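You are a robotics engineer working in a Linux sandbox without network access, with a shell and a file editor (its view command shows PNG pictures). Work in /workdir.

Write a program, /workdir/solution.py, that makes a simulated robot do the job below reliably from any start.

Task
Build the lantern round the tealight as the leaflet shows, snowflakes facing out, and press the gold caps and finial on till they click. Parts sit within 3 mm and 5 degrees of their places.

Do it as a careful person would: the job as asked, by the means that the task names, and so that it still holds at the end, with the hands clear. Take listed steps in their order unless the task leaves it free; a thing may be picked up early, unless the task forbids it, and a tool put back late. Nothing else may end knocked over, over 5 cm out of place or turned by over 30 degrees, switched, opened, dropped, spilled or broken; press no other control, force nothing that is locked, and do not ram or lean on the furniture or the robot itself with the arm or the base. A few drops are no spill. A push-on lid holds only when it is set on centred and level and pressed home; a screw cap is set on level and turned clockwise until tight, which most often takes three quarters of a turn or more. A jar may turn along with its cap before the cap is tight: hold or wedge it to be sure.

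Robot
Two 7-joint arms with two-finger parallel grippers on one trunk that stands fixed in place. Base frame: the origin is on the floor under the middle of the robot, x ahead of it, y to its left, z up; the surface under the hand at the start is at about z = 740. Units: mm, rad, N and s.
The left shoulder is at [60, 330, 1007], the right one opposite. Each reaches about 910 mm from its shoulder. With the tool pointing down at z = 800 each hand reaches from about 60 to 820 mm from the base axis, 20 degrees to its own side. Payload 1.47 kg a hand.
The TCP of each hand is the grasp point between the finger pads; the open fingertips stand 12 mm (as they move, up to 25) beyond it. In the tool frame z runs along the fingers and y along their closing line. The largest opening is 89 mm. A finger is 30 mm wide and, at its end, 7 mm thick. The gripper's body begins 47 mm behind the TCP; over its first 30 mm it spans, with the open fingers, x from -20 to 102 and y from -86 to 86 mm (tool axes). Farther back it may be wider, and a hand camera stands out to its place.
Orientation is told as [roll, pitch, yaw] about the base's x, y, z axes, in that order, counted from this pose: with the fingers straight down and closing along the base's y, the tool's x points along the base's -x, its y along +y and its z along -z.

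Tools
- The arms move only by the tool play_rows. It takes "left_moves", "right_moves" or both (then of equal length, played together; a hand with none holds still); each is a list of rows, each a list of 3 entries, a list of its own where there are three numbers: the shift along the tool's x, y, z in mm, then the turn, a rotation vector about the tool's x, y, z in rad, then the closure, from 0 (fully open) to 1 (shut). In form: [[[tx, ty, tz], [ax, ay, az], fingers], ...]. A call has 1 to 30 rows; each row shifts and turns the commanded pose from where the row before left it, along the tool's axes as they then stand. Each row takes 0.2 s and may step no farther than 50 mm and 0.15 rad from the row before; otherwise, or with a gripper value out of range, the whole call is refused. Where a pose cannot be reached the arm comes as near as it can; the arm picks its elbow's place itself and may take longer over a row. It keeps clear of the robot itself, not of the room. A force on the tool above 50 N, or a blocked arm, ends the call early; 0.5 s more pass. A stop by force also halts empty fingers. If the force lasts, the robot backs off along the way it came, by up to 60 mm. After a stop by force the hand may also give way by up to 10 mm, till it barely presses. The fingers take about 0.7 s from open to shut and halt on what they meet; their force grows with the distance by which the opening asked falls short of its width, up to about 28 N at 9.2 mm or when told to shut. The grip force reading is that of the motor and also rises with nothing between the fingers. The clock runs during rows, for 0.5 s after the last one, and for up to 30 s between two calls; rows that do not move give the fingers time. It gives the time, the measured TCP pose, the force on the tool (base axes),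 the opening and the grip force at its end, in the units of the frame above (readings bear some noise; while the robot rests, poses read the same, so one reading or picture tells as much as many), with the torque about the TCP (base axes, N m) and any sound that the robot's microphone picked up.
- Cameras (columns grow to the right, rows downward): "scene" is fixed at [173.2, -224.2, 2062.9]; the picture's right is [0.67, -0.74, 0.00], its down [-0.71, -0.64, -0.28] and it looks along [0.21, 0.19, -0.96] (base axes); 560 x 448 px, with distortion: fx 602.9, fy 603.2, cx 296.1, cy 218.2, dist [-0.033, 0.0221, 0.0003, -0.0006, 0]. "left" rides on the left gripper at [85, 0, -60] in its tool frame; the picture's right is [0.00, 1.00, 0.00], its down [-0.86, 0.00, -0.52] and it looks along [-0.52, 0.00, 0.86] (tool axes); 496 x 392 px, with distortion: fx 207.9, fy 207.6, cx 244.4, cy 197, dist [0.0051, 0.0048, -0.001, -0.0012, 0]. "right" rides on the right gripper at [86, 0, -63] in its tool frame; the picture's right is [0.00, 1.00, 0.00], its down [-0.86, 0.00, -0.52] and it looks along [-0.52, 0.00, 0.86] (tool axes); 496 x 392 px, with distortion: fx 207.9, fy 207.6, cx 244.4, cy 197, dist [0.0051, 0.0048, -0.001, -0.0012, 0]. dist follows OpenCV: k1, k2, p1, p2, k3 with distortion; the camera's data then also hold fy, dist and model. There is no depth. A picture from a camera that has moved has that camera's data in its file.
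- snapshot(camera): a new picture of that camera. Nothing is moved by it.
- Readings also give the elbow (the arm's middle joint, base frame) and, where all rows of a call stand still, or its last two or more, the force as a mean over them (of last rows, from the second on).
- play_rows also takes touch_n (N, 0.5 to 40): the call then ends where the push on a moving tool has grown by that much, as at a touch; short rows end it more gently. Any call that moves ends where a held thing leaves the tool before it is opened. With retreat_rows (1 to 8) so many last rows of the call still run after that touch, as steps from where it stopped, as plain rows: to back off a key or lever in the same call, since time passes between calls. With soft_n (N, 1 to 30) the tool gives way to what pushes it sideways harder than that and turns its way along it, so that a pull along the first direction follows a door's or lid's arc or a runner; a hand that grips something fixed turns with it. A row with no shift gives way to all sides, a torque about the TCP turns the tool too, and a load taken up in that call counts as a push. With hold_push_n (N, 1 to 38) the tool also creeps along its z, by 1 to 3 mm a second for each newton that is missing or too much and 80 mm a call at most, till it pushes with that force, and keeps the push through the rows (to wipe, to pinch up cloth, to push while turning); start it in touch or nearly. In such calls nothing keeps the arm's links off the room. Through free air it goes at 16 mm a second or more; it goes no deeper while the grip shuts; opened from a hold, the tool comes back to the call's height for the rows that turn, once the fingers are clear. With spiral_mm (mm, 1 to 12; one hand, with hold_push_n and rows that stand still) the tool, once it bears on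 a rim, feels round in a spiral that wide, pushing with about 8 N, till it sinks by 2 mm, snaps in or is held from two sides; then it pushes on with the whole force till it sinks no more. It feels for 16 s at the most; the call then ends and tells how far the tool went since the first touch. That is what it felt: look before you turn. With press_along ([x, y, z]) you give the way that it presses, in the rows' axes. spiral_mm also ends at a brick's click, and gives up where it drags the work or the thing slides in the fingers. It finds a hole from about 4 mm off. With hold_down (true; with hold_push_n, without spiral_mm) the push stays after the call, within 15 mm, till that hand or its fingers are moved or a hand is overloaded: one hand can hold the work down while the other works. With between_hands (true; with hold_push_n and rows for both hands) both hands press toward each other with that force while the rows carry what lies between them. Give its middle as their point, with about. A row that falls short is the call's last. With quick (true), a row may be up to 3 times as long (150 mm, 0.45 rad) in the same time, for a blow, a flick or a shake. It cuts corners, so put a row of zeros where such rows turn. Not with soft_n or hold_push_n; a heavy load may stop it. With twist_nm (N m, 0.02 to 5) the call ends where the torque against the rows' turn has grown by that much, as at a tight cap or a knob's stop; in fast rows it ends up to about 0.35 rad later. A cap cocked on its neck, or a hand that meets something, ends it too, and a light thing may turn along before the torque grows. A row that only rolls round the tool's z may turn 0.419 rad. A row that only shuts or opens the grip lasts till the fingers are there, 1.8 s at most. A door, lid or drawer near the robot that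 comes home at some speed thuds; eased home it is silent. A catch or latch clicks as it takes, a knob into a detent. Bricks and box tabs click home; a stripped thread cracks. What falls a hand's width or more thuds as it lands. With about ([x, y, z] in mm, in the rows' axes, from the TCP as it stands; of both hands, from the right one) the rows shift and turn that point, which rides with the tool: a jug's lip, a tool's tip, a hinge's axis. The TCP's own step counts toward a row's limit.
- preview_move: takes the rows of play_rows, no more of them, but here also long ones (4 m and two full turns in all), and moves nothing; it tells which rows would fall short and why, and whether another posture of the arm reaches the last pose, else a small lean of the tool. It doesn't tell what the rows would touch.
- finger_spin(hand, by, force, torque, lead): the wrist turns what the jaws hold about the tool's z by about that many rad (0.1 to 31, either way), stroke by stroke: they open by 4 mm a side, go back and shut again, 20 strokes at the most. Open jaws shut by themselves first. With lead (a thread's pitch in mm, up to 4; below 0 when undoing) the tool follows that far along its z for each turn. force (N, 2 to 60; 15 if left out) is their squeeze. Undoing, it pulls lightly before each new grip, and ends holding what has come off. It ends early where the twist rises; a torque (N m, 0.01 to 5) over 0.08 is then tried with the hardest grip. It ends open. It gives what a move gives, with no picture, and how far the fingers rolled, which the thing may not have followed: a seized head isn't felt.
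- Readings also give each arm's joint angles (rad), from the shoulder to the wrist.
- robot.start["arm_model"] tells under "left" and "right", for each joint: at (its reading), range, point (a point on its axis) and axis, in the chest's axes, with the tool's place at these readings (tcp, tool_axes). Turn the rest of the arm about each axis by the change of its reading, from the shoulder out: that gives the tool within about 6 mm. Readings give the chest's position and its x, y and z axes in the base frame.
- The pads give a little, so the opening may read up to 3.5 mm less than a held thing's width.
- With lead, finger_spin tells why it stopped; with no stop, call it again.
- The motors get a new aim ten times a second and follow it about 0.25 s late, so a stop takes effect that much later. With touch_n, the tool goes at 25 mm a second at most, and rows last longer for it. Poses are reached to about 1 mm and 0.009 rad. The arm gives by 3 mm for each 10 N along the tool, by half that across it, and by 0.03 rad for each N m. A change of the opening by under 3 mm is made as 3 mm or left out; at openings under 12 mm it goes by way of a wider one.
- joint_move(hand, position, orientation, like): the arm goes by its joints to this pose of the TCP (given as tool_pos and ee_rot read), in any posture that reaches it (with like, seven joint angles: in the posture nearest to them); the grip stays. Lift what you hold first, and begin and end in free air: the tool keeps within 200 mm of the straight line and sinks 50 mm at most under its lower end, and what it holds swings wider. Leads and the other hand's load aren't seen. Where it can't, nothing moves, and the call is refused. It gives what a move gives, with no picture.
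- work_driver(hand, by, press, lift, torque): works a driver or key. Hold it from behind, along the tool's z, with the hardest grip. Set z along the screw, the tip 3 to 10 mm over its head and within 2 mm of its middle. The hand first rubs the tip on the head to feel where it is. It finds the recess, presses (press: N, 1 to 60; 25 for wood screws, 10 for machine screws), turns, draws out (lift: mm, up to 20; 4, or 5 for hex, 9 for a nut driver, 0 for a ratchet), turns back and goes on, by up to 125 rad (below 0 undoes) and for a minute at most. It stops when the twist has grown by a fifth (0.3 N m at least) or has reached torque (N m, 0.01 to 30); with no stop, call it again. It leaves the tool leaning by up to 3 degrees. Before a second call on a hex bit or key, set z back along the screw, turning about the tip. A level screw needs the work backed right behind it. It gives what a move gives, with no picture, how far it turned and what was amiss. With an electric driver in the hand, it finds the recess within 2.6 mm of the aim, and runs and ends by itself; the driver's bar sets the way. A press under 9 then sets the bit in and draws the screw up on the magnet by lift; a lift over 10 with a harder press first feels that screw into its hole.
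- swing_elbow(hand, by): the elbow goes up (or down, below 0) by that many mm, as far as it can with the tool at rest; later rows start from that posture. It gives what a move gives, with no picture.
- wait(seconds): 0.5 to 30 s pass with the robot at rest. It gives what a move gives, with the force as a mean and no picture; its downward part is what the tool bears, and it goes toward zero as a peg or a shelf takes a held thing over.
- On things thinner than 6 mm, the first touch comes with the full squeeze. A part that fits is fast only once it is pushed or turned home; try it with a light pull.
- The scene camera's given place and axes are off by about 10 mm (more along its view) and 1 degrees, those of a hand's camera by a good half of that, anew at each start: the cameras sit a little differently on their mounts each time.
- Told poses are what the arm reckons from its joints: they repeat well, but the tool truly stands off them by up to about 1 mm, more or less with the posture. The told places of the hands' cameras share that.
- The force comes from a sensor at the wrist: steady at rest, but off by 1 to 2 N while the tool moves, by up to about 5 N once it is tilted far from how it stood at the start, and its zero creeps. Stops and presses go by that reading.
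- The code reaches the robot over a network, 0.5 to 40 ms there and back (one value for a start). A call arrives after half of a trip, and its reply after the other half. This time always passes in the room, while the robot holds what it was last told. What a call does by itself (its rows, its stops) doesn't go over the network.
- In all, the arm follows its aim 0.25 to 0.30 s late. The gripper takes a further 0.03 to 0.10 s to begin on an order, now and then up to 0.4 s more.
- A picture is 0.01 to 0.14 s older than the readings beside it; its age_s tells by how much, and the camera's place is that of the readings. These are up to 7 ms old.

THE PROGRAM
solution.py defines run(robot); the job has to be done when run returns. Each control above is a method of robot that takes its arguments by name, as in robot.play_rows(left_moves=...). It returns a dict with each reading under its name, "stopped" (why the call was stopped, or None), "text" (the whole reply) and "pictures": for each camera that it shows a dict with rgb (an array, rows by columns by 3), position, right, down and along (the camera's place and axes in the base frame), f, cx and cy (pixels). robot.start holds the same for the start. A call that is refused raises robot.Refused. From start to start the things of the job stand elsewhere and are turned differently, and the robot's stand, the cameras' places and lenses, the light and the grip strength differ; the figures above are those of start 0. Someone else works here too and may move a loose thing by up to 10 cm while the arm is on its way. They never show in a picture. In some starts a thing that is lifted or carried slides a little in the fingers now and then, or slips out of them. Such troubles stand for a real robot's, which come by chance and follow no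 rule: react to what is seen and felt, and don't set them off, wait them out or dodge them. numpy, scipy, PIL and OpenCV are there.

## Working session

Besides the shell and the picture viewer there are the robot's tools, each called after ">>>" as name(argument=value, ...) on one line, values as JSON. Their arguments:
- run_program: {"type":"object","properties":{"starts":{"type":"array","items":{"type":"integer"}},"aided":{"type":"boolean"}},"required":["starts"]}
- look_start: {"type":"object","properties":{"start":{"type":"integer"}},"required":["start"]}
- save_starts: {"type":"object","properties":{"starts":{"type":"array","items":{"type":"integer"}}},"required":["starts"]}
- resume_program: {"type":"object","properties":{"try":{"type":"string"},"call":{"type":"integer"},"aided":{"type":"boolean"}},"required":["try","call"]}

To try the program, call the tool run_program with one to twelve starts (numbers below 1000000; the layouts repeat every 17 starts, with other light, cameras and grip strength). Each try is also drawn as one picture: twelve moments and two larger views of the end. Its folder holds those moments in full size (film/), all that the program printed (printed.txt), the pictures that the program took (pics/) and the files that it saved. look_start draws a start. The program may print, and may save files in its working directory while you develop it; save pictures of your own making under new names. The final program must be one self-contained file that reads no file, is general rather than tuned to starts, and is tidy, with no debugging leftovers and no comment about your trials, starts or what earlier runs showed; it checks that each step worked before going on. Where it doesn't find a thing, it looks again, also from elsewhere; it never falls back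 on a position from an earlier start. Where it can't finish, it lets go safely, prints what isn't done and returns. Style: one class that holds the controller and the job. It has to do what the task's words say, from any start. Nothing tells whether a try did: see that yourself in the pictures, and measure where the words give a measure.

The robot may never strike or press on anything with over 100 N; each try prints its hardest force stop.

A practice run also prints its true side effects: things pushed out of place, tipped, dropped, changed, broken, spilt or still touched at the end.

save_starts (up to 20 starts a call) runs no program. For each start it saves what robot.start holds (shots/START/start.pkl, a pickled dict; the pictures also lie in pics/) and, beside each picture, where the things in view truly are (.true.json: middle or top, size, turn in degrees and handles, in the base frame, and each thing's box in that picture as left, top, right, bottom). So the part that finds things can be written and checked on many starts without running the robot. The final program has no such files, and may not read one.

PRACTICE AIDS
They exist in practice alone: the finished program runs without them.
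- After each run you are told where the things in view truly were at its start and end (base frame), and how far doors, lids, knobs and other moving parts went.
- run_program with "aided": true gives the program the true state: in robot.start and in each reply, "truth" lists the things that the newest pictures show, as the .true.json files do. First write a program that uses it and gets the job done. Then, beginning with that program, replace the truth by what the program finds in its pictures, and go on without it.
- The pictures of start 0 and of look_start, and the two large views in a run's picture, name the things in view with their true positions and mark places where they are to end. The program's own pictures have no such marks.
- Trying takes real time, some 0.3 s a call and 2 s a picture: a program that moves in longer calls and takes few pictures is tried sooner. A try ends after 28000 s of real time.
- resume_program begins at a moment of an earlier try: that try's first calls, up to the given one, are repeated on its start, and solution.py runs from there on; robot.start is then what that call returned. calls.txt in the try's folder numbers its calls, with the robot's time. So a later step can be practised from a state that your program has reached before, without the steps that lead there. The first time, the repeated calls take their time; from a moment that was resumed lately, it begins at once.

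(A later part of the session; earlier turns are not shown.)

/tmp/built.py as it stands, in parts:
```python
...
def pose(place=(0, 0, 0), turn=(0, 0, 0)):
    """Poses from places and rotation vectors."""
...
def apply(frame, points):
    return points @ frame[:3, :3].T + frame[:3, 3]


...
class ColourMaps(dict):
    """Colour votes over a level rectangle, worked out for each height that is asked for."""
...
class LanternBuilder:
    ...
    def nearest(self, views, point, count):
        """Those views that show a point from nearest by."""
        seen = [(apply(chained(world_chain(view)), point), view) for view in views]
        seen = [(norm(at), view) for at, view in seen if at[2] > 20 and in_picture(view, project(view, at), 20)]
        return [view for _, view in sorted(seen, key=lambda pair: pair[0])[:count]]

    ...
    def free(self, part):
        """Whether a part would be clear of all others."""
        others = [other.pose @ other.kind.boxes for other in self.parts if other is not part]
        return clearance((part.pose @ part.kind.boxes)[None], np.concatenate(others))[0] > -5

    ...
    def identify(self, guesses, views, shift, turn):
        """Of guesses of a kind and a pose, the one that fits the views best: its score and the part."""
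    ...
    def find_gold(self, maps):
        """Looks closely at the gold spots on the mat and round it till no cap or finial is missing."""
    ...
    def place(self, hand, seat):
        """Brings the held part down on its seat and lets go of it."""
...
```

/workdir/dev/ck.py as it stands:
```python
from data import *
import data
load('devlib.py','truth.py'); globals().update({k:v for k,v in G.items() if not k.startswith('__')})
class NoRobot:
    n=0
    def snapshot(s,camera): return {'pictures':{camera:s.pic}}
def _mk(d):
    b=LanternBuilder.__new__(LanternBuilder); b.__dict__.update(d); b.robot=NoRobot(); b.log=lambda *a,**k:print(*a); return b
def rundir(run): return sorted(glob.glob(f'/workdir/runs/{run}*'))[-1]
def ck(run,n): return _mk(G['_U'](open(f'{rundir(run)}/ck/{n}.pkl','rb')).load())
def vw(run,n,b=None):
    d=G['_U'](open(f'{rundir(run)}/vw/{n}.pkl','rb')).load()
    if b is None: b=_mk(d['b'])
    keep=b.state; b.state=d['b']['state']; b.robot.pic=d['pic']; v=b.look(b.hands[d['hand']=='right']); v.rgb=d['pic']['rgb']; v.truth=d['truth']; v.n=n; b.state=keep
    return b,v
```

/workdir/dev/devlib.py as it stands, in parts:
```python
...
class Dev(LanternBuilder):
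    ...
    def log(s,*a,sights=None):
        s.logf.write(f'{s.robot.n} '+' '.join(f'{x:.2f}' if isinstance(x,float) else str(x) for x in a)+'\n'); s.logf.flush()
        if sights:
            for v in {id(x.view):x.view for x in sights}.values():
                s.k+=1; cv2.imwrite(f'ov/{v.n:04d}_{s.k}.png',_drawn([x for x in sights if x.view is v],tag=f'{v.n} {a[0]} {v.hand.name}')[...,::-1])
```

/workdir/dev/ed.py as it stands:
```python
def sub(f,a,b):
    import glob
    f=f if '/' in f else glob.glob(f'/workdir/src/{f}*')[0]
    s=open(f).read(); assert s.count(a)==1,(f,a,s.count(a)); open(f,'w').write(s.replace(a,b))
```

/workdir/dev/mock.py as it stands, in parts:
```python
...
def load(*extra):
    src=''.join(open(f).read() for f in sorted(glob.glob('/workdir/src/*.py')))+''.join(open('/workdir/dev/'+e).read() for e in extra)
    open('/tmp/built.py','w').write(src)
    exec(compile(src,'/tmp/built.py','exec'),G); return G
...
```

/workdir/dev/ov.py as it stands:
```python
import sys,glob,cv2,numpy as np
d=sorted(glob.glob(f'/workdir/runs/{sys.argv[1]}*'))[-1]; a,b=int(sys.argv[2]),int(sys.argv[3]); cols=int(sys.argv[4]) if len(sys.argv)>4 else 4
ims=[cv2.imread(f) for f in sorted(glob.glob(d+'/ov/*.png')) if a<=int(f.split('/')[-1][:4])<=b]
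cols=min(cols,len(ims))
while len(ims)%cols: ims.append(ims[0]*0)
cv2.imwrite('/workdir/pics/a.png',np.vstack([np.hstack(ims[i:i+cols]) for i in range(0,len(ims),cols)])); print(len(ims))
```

```bash
cd /workdir; grep -h "identify" runs/021_start{6,8,9,2,1,17}/log.txt | awk '$1<95' | cut -c1-100; grep -h "found" runs/021_start*/log.txt | awk '{print $NF, $0}' | sort | head -8 | cut -c1-90
```

```text
62 identify [ 383.2 -298.9  747.8] cap1/73:0.79 cap90/-70:0.64 cap89/-148:0.62 cap88/-104:0.62 cap89
69 identify [409.7 -98.6 758.4] fin90/113:0.86 fin108/110:0.70 fin90/143:0.65 fin91/-33:0.65 fin90/-
75 identify [ 444.8 -354.4  756.1] cap1/-13:0.83 cap89/177:0.66 cap89/5:0.66 cap90/-2:0.64 cap178/83
81 identify [ 512.8 -332.6  756.3] cap1/-4:0.76 cap180/-103:0.59 cap89/155:0.55 cap90/-96:0.55 cap90
87 identify [ 720.  -395.6  756.4] cap0/100:0.78 cap90/-89:0.60 cap89/-57:0.58 cap180/-64:0.57 cap89
56 identify [732.4 -49.2 758.1] fin90/23:0.84 fin91/23:0.84 fin107/25:0.75 fin106/21:0.74 cap90/12:0
62 identify [751.1 -87.9 748.1] cap1/-175:0.79 cap179/-119:0.66 cap88/31:0.63 cap87/81:0.63 cap89/77
69 identify [ 751.3 -298.5  748. ] cap1/79:0.91 cap178/112:0.75 cap91/2:0.73 cap89/-167:0.71 cap90/-
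76 identify [410.1 -96.9 756. ] cap0/-85:0.56 cap89/77:0.47 cap90/82:0.46 cap91/-106:0.45 cap90/-112
82 identify [ 445.9 -354.6  756.2] cap0/-8:0.85 cap179/-131:0.73 cap90/51:0.60 cap90/-149:0.60 cap90
63 identify [ 643.4 -269.2  755.5] cap89/-41:0.64 fin87/64:0.63 cap90/-53:0.61 cap89/-125:0.60 fin10
69 identify [ 519.  -300.9  755.4] cap1/-114:0.25 cap89/154:0.24 cap90/154:0.23 cap91/-26:0.22 cap90
75 identify [ 508.6 -401.7  755.5] cap0/68:0.83 cap90/-110:0.69 cap90/-37:0.68 cap180/47:0.65 cap90/
82 identify [ 544.9 -404.6  755.4] cap0/-54:0.76 cap179/124:0.64 cap90/-53:0.59 cap91/-131:0.59 cap9
82 identify [ 501.6 -424.   749.3] fin89/-96:0.15 fin108/-97:0.13 fin1/-130:0.12 fin108/49:0.12 fin8
55 identify [ 721.2 -345.6  748.9] fin107/-79:0.99 fin107/-79:0.98 fin92/-80:0.88 fin91/-74:0.87 fin
61 identify [ 395.  -404.7  755.8] cap1/-20:0.81 cap89/-39:0.61 cap180/-77:0.61 cap89/-117:0.61 cap8
67 identify [334.3  51.5 747.7] cap89/178:0.92 cap89/178:0.92 cap89/178:0.91 cap90/-126:0.70 cap90/1
73 identify [ 460.7 -341.7  755.9] cap1/-40:0.79 cap179/152:0.65 cap89/63:0.62 cap90/90:0.61 cap88/1
79 identify [ 354.7 -447.8  756.1] cap1/-50:0.89 cap89/-150:0.69 cap90/-87:0.69 cap90/154:0.69 cap89
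58 identify [ 648.2 -254.4  757.5] fin91/163:0.91 fin91/163:0.91 fin102/163:0.79 fin105/168:0.75 fin
64 identify [ 605.7 -479.5  755.8] cap180/-106:0.63 cap90/131:0.61 cap89/-95:0.58 cap90/-109:0.58 ca
70 identify [ 550.7 -345.9  755.8] cap0/0:0.81 cap89/109:0.64 cap180/-10:0.63 cap89/108:0.63 cap90/-
76 identify [ 545.3 -454.9  755.7] cap1/-18:0.83 cap179/-74:0.65 cap90/15:0.65 cap89/-71:0.63 cap91/
82 identify [ 689.6 -492.9  755.8] cap1/62:0.81 cap89/145:0.63 cap89/141:0.62 cap90/-38:0.61 cap89/6
56 identify [ 450.8 -304.5  756.6] fin105/35:0.69 fin106/48:0.67 cap90/31:0.65 fin110/170:0.64 fin10
62 identify [ 698.3 -122.7  748.1] cap0/46:0.89 cap179/-97:0.74 cap90/9:0.71 cap89/153:0.69 cap89/95
68 identify [ 395.2 -304.9  756. ] cap1/7:0.77 cap91/67:0.67 cap90/154:0.63 cap90/-20:0.60 cap90/-17
74 identify [ 340.1 -116.6  747.9] cap90/-171:0.86 cap90/172:0.70 cap90/-14:0.66 cap90/-135:0.64 cap
74 identify [ 408.2 -355.2  755.8] cap179/-155:0.72 cap90/-136:0.66 cap1/7:0.66 cap90/40:0.65 cap90/
0.60 56 found crown frame [ 684.  -213.7  754.5] 1.17 0.45 0.60
0.64 49 found panel [629.   41.1 747.8] 1.40 0.64 0.64
0.64 56 found panel [588.5  90.5 748.4] 1.35 0.64 0.64
0.65 50 found post [404.8 281.2 748.7] 1.15 0.65 0.65
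0.65 52 found panel [689.8  -8.6 748.4] 1.47 0.65 0.65
0.65 57 found panel [688.2  40.9 747.2] 1.47 0.65 0.65
0.66 50 found panel [628.9 140.9 748.1] 1.45 0.66 0.66
0.66 50 found panel [678.4 205.2 747.8] 1.49 0.66 0.66
```

```bash
cd /workdir/dev; cat > gold.py <<'EOF'
from ck import *
import time,re,json,sys
def cases():
    out=[]
    for run in sorted(glob.glob('/workdir/runs/02[01]_*')):
        name=run.split('/')[-1]; k=int(name.split('start')[1])
        lines=[l for l in open(run+'/log.txt')]
        stock=int([l for l in lines if 'CK stock' in l][0].split()[0]); cal=int([l for l in lines if ' base ' in l][0].split()[0])
        b=ck(name,stock); ns=sorted(int(f.split('/')[-1][:-4]) for f in glob.glob(run+'/vw/*.pkl'))
        views=[vw(name,n,b)[1] for n in ns if n<=stock]
        for v in views:
            bb=G['_U'](open(f'{run}/vw/{v.n}.pkl','rb')).load()
        out.append((name,b,[v for v in views if v.n<=cal],[v for v in views if v.n>cal]))
    return out
if __name__=='__main__':
  for name,b,wide,close in cases():
    if len(sys.argv)>1 and not any(name.endswith('start'+a) for a in sys.argv[1:]): continue
    b.parts=[p for p in b.parts if p.kind not in (CAP,FINIAL)]; n=len(b.parts); t=time.time()
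    b.look_over=lambda p,d,c=3:b.nearest(close,p.pose[:3,3],3)
    L=[]; b.log=lambda *a,**k:L.append(a)
    b.find_gold(ColourMaps(wide,b.mat.pose[:2,3],np.add(MAT_HALF,130)))
    print(name,f'{time.time()-t:.0f}s')
    for a in L: print('  ',*a[1:6])
EOF
python gold.py 9 2>&1 | tail; python ov.py 021_start9 55 82 6
```

```text
Traceback (most recent call last):
  File "/workdir/dev/gold.py", line 16, in <module>
    for name,b,wide,close in cases():
                             ~~~~~^^
  File "/workdir/dev/gold.py", line 9, in cases
    b=ck(name,stock); ns=sorted(int(f.split('/')[-1][:-4]) for f in glob.glob(run+'/vw/*.pkl'))
  File "/workdir/dev/ck.py", line 10, in ck
    def ck(run,n): return _mk(G['_U'](open(f'{rundir(run)}/ck/{n}.pkl','rb')).load())
                                      ~~~~^^^^^^^^^^^^^^^^^^^^^^^^^^^^^^^^^^
FileNotFoundError: [Errno 2] No such file or directory: '/workdir/runs/021_start17/ck/82.pkl'
18
```

View /workdir/pics/a.png

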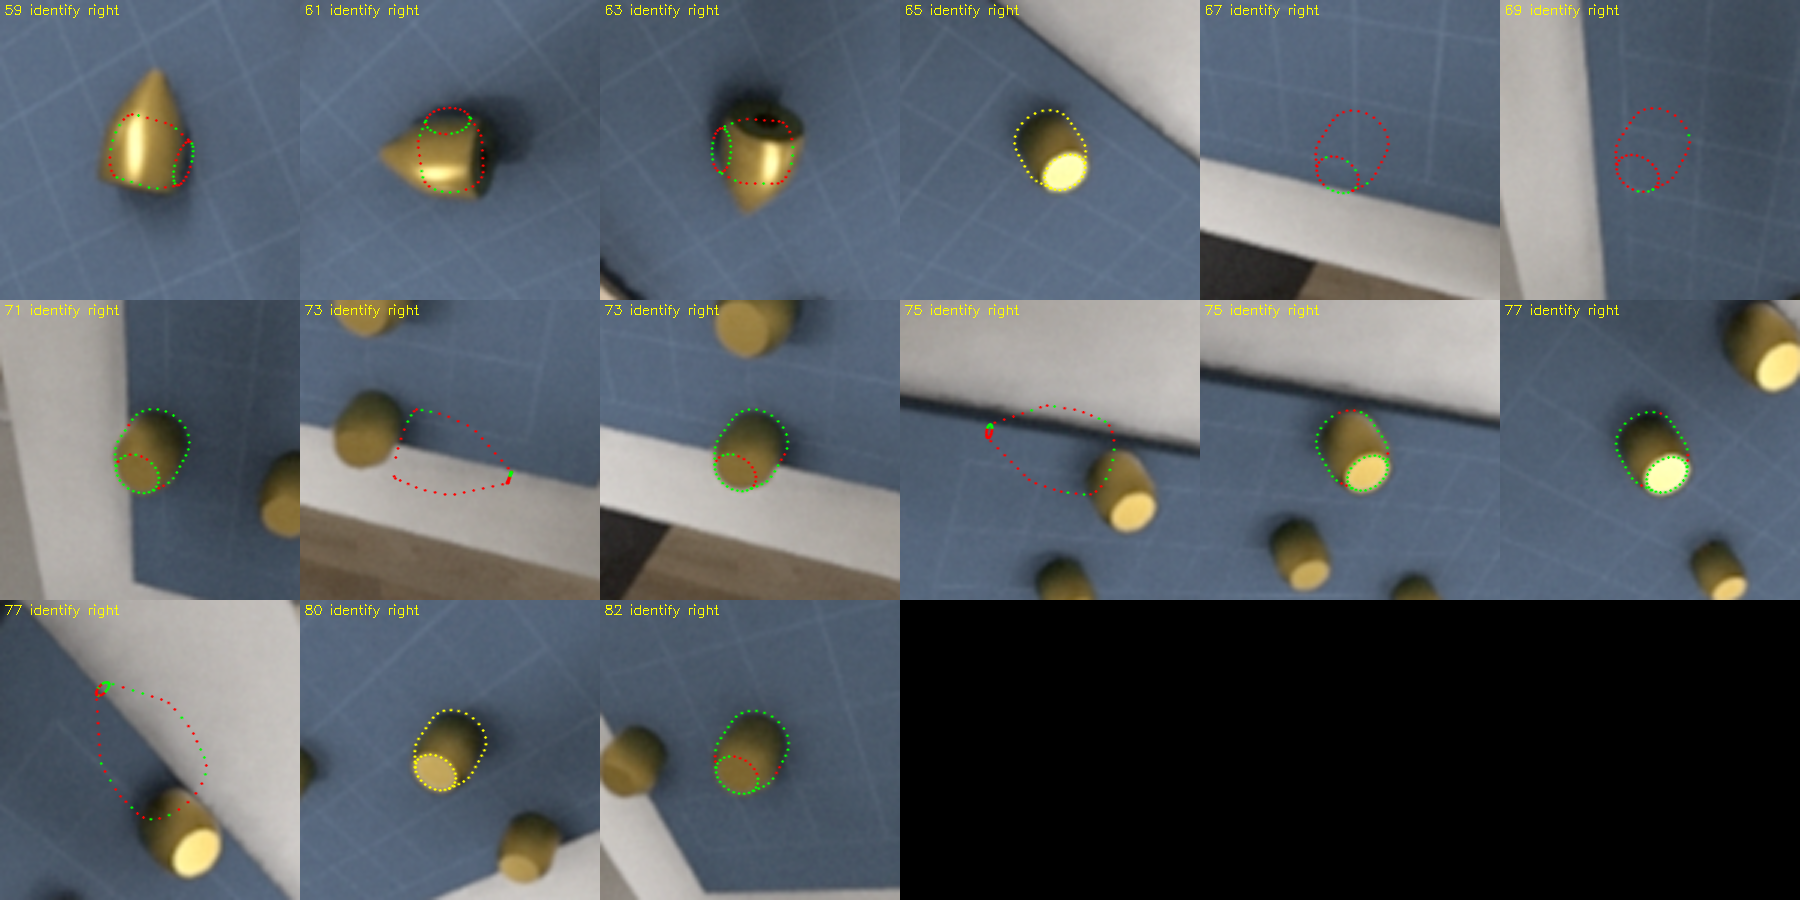

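```bash
cd /workdir/dev; sed -i "s/def rundir(run): return sorted(glob.glob(f'\/workdir\/runs\/{run}\*'))\[-1\]/def rundir(run): return (glob.glob(f'\/workdir\/runs\/{run}') or sorted(glob.glob(f'\/workdir\/runs\/{run}*')))[-1]/" ck.py; sed -i "s#d=sorted(glob.glob(f'/workdir/runs/{sys.argv\[1\]}\*'))\[-1\]#d=(glob.glob(f'/workdir/runs/{sys.argv[1]}') or sorted(glob.glob(f'/workdir/runs/{sys.argv[1]}*')))[-1]#" ov.py; cat > /tmp/e.py <<'EOF'
import sys; sys.path.insert(0,'/workdir/dev')
from ed import sub
sub('75','''                guesses = [(kind, spot.pose @ rest) for kind in (CAP, FINIAL) for rest in kind.rests]
                score, part = self.identify(guesses, close, (3, 3, 0.4), (0.02, 0.02, 0.25))
                if score > 0.55 and self.free(part):
                    self.parts.append(part)
''','''                score, part = self.identify_gold(place, close)
                if score > 0.62 and self.free(part):
                    self.parts.append(part)
''')
sub('75','''    def find_gold(self, maps):''','''    def identify_gold(self, place, views):
        """Which gold part rests near a place, and how: its score and the part."""
        maps, results = ColourMaps(views, place[:2], (22, 22)), [(0, None)]
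        patches = maps.patches(maps[place[2] + 8][GOLD] > 0.7)
        middle = patches[0][1][:3, 3] if patches else place
        for _ in range(2 * bool(views)):
            spot = pose((*middle[:2], place[2]))
            guesses = [(kind, spot @ rest) for kind in (CAP, FINIAL) for rest in kind.rests]
            results.append(self.identify(guesses, views, (3, 3, 0.4), (0.02, 0.02, 0.25)))
            middle = (apply(results[-1][1].pose, (0, 0, 9)) + np.r_[middle[:2], 0]) / 2 + (0.7, -0.7, 0)
        return max(results, key=lambda result: result[0])

    def find_gold(self, maps):''')
EOF
python /tmp/e.py; (python gold.py 13 16 8 1 > /tmp/a.txt 2>&1 &  python gold.py 9 17 2 6 > /tmp/b.txt 2>&1; wait); cat /tmp/a.txt /tmp/b.txt | cut -c1-75
```

```text
020_start13 10s
   [ 462.7 -297.1  758.4] fin90/-178:0.85 fin90/-178:0.85 fin104/173:0.75 f
   [ 462.7 -297.1  758.4] fin90/-178:0.84 fin90/-178:0.84 fin103/176:0.74 c
   [ 614.  -339.6  756.4] cap1/-18:0.74 cap89/-171:0.65 cap89/-170:0.65 cap
   [ 614.  -339.6  756.4] cap1/-18:0.74 cap89/-171:0.65 cap89/-169:0.64 cap
   [ 504.9 -357.7  756.7] cap1/-92:0.72 cap179/-126:0.57 cap90/158:0.51 cap
   [ 504.9 -357.7  756.7] cap1/-91:0.72 cap179/-107:0.56 cap90/160:0.54 cap
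   [ 464.5 -452.7  756.5] cap1/-15:0.93 cap180/19:0.77 cap89/90:0.75 cap87/
   [ 464.5 -452.7  756.5] cap1/-12:0.93 cap89/90:0.75 cap179/179:0.74 cap87
   [ 494.8 -405.5  756.3] cap1/-59:0.83 cap89/-150:0.65 cap90/47:0.63 cap90
   [ 494.7 -405.5  756.3] cap1/-60:0.83 cap179/-124:0.72 cap90/-149:0.62 ca
020_start16 11s
   [465.9  17.4 757.9] fin90/-17:0.93 fin90/-17:0.93 fin107/-15:0.86 fin106
   [465.9  17.4 757.9] fin90/-17:0.93 fin90/-17:0.93 fin107/-16:0.85 fin106
   [ 786.7 -181.6  755.8] cap1/103:0.86 cap179/-93:0.77 cap89/176:0.73 cap9
   [ 786.7 -181.6  755.8] cap1/102:0.86 cap179/166:0.74 cap89/175:0.70 cap9
   [ 559.3 -138.7  755.7] cap1/31:0.81 cap89/177:0.66 cap89/176:0.65 cap91/
   [ 559.3 -138.7  755.7] cap1/26:0.80 cap89/173:0.66 cap89/177:0.66 cap88/
   [ 495.3 -254.7  755.7] cap1/39:0.78 cap89/149:0.64 cap89/148:0.64 cap91/
   [ 495.2 -254.7  755.7] cap1/30:0.79 cap87/152:0.64 cap87/157:0.62 cap92/
   [ 638.8 -295.1  756.9] cap1/93:0.33 cap180/81:0.31 cap90/72:0.30 cap90/-
   [ 638.7 -295.1  756.8] cap1/94:0.33 cap180/139:0.31 cap90/-110:0.30 cap9
   [ 637.8 -304.8  749.6] fin90/96:0.17 fin90/115:0.16 fin108/-23:0.16 fin9
   [ 638.9 -304.7  749.6] fin89/95:0.18 fin89/115:0.17 fin108/-23:0.16 cap9
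021_start1 10s
   [ 648.2 -254.4  757.8] fin91/163:0.91 fin91/163:0.91 fin105/156:0.81 fin
   [ 648.2 -254.5  757.8] fin91/163:0.91 fin91/163:0.91 fin105/158:0.82 fin
   [ 605.7 -476.9  755.6] cap0/50:0.73 cap89/-16:0.55 cap180/156:0.54 cap89
   [ 605.7 -476.9  755.6] cap0/49:0.73 cap89/158:0.56 cap91/165:0.56 cap89/
   [ 550.7 -345.9  755.8] cap0/10:0.81 cap180/-125:0.67 cap90/109:0.62 cap8
   [ 550.7 -345.9  755.7] cap0/19:0.82 cap180/-105:0.67 cap89/108:0.62 cap8
   [ 545.4 -455.2  755.9] cap1/-10:0.86 cap179/-90:0.66 cap90/9:0.64 cap90/
   [ 545.4 -455.2  755.9] cap1/-8:0.86 cap179/-82:0.67 cap90/-94:0.64 cap90
   [ 689.6 -492.9  755.8] cap1/60:0.80 cap88/143:0.65 cap90/-11:0.63 cap90/
   [ 689.6 -492.9  755.8] cap1/63:0.80 cap88/143:0.64 cap90/-18:0.60 cap90/
021_start8 14s
   [732.1 -49.1 758.5] fin91/23:0.87 fin91/23:0.87 fin106/26:0.77 fin107/21
   [732.1 -49.1 758.6] fin91/23:0.87 fin91/23:0.87 fin106/26:0.77 fin107/21
   [750.7 -88.  748.1] cap0/-103:0.81 cap178/-130:0.68 cap88/32:0.65 cap89/
   [750.7 -88.  748.1] cap0/-139:0.80 cap178/-130:0.66 cap88/32:0.65 cap89/
   [ 751.3 -298.5  747.9] cap1/73:0.90 cap180/-173:0.76 cap89/-167:0.74 cap
   [ 751.3 -298.5  747.9] cap1/87:0.91 cap179/103:0.75 cap90/2:0.72 cap90/-
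   [410.1 -96.9 756. ] cap0/-85:0.57 cap89/77:0.47 cap90/82:0.46 cap91/-103
   [410.2 -96.9 756.1] cap1/-77:0.57 cap89/78:0.47 cap89/78:0.47 cap90/-101
   [ 445.8 -354.6  756.1] cap0/18:0.85 cap89/-114:0.62 cap90/-45:0.62 cap90
   [ 445.9 -354.6  756.1] cap0/19:0.85 cap179/-142:0.73 cap89/132:0.63 cap8
   [734.1 -46.9 748.8] fin108/33:0.78 fin89/17:0.73 fin90/7:0.70 fin91/155:
   [734.3 -47.1 748.8] fin108/35:0.74 fin89/17:0.73 fin0/-86:0.73 fin108/1:
   [400.1 -94.7 748.4] fin108/129:0.26 cap90/-117:0.25 fin108/107:0.23 fin9
   [ 403.2 -102.5  750. ] fin89/-127:0.32 cap90/-151:0.32 cap90/114:0.31 fi
   [279.  323.9 748.1] cap90/14:0.18 cap90/14:0.18 cap90/-165:0.17 fin90/-1
   [279.3 322.7 748.1] cap90/14:0.18 cap90/14:0.17 cap90/-165:0.17 fin90/-1
021_start17 10s
   [ 451.  -302.7  757.8] fin90/40:0.91 fin90/40:0.90 fin108/45:0.82 fin107
   [ 451.1 -302.8  757.9] fin90/40:0.91 fin90/40:0.90 cap90/40:0.76 fin107/
   [ 698.3 -122.7  748.1] cap0/53:0.89 cap90/9:0.71 cap179/-61:0.71 cap90/1
   [ 698.3 -122.7  748.1] cap0/78:0.89 cap179/-87:0.73 cap90/171:0.71 cap90
   [ 395.1 -304.7  756.2] cap1/0:0.76 cap90/67:0.67 cap91/67:0.67 cap90/68:
   [ 395.1 -304.7  756.2] cap1/2:0.76 cap91/67:0.67 cap90/68:0.66 cap89/-11
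   [ 340.2 -116.6  747.8] cap90/-171:0.87 cap90/-171:0.86 cap89/7:0.79 cap8
   [ 340.2 -116.6  747.9] cap90/-171:0.87 cap90/-171:0.86 cap89/7:0.79 cap8
   [ 409.2 -353.1  756.2] cap1/-39:0.89 cap180/-10:0.81 cap90/-91:0.69 cap8
   [ 409.2 -353.1  756.2] cap1/-41:0.90 cap180/129:0.70 cap91/-86:0.69 cap8
021_start2 10s
   [ 721.3 -345.6  749. ] fin107/-79:0.98 fin107/-79:0.98 fin92/-80:0.88 fi
   [ 721.3 -345.6  749. ] fin107/-79:0.98 fin107/-79:0.98 fin92/-80:0.88 fi
   [ 394.8 -404.7  755.8] cap1/-11:0.79 cap179/-100:0.70 cap88/-141:0.66 ca
   [ 394.8 -404.7  755.8] cap1/-12:0.79 cap179/-100:0.71 cap88/-141:0.66 ca
   [334.3  51.5 747.7] cap89/178:0.92 cap90/178:0.92 cap90/-174:0.83 cap90/
   [334.3  51.5 747.7] cap89/178:0.92 cap89/178:0.91 cap90/-180:0.88 cap90/
   [ 460.8 -341.7  756. ] cap2/-61:0.79 cap91/13:0.63 cap91/13:0.63 cap88/-
   [ 460.8 -341.7  756. ] cap2/-60:0.79 cap180/-162:0.70 cap89/-167:0.62 ca
   [ 354.8 -447.8  756.1] cap2/-116:0.94 cap179/73:0.83 cap90/-122:0.74 cap
   [ 354.8 -447.8  756. ] cap2/-116:0.94 cap179/76:0.83 cap90/-37:0.74 cap8
021_start6 10s
   [ 384.4 -298.7  748.2] cap88/169:0.90 cap88/169:0.90 cap1/93:0.79 cap90/
   [ 384.4 -298.7  748.2] cap88/169:0.91 cap88/169:0.91 cap2/104:0.78 cap90
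   [409.7 -98.6 758.4] fin90/113:0.86 fin109/117:0.69 fin89/-103:0.66 fin4/
   [409.7 -98.6 758.4] fin90/113:0.87 fin90/113:0.86 fin104/119:0.76 fin109
   [ 445.  -354.7  756.3] cap0/18:0.84 cap179/179:0.68 cap90/127:0.64 cap92
   [ 445.  -354.7  756.3] cap0/16:0.84 cap179/-163:0.65 cap92/12:0.63 cap90
   [ 512.9 -332.4  756.2] cap1/-8:0.70 cap90/120:0.47 cap90/-74:0.46 cap179
   [ 512.9 -332.3  756.4] cap1/-40:0.71 cap179/168:0.55 cap89/164:0.49 cap9
   [ 720.  -395.6  756.4] cap1/96:0.78 cap90/-69:0.63 cap90/-161:0.62 cap90
   [ 720.  -395.6  756.5] cap1/97:0.78 cap91/144:0.64 cap90/54:0.63 cap91/1
021_start9 12s
   [ 645.4 -265.   758. ] fin91/57:0.76 fin91/63:0.75 fin107/59:0.65 fin108
   [ 645.8 -265.   757.6] fin89/60:0.75 fin89/61:0.74 fin108/76:0.64 fin90/
   [ 811.9 -129.9  755.1] cap90/149:0.79 cap90/149:0.79 cap90/149:0.79 cap9
   [ 811.8 -130.1  755.1] cap90/149:0.80 cap90/149:0.80 cap90/149:0.79 cap9
   [ 519.  -300.9  755.4] cap1/-111:0.25 cap89/154:0.24 cap90/155:0.24 cap9
   [ 519.1 -300.5  755.1] cap1/-115:0.25 cap90/155:0.24 cap91/68:0.22 cap17
   [ 508.8 -402.   755.4] cap1/-139:0.91 cap179/25:0.74 cap91/84:0.71 cap91
   [ 508.8 -402.   755.4] cap1/-137:0.91 cap179/28:0.75 cap91/85:0.71 cap91
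   [ 545.  -404.8  755.5] cap1/33:0.81 cap179/-144:0.67 cap90/-86:0.62 cap8
   [ 545.  -404.8  755.5] cap1/34:0.81 cap179/-130:0.66 cap90/-43:0.61 cap9
   [ 507.7 -404.2  747.7] cap179/-134:0.56 cap91/2:0.56 cap91/2:0.56 cap90/
   [ 507.6 -404.3  747.7] cap180/-152:0.57 cap91/2:0.57 cap91/2:0.57 cap90/
```

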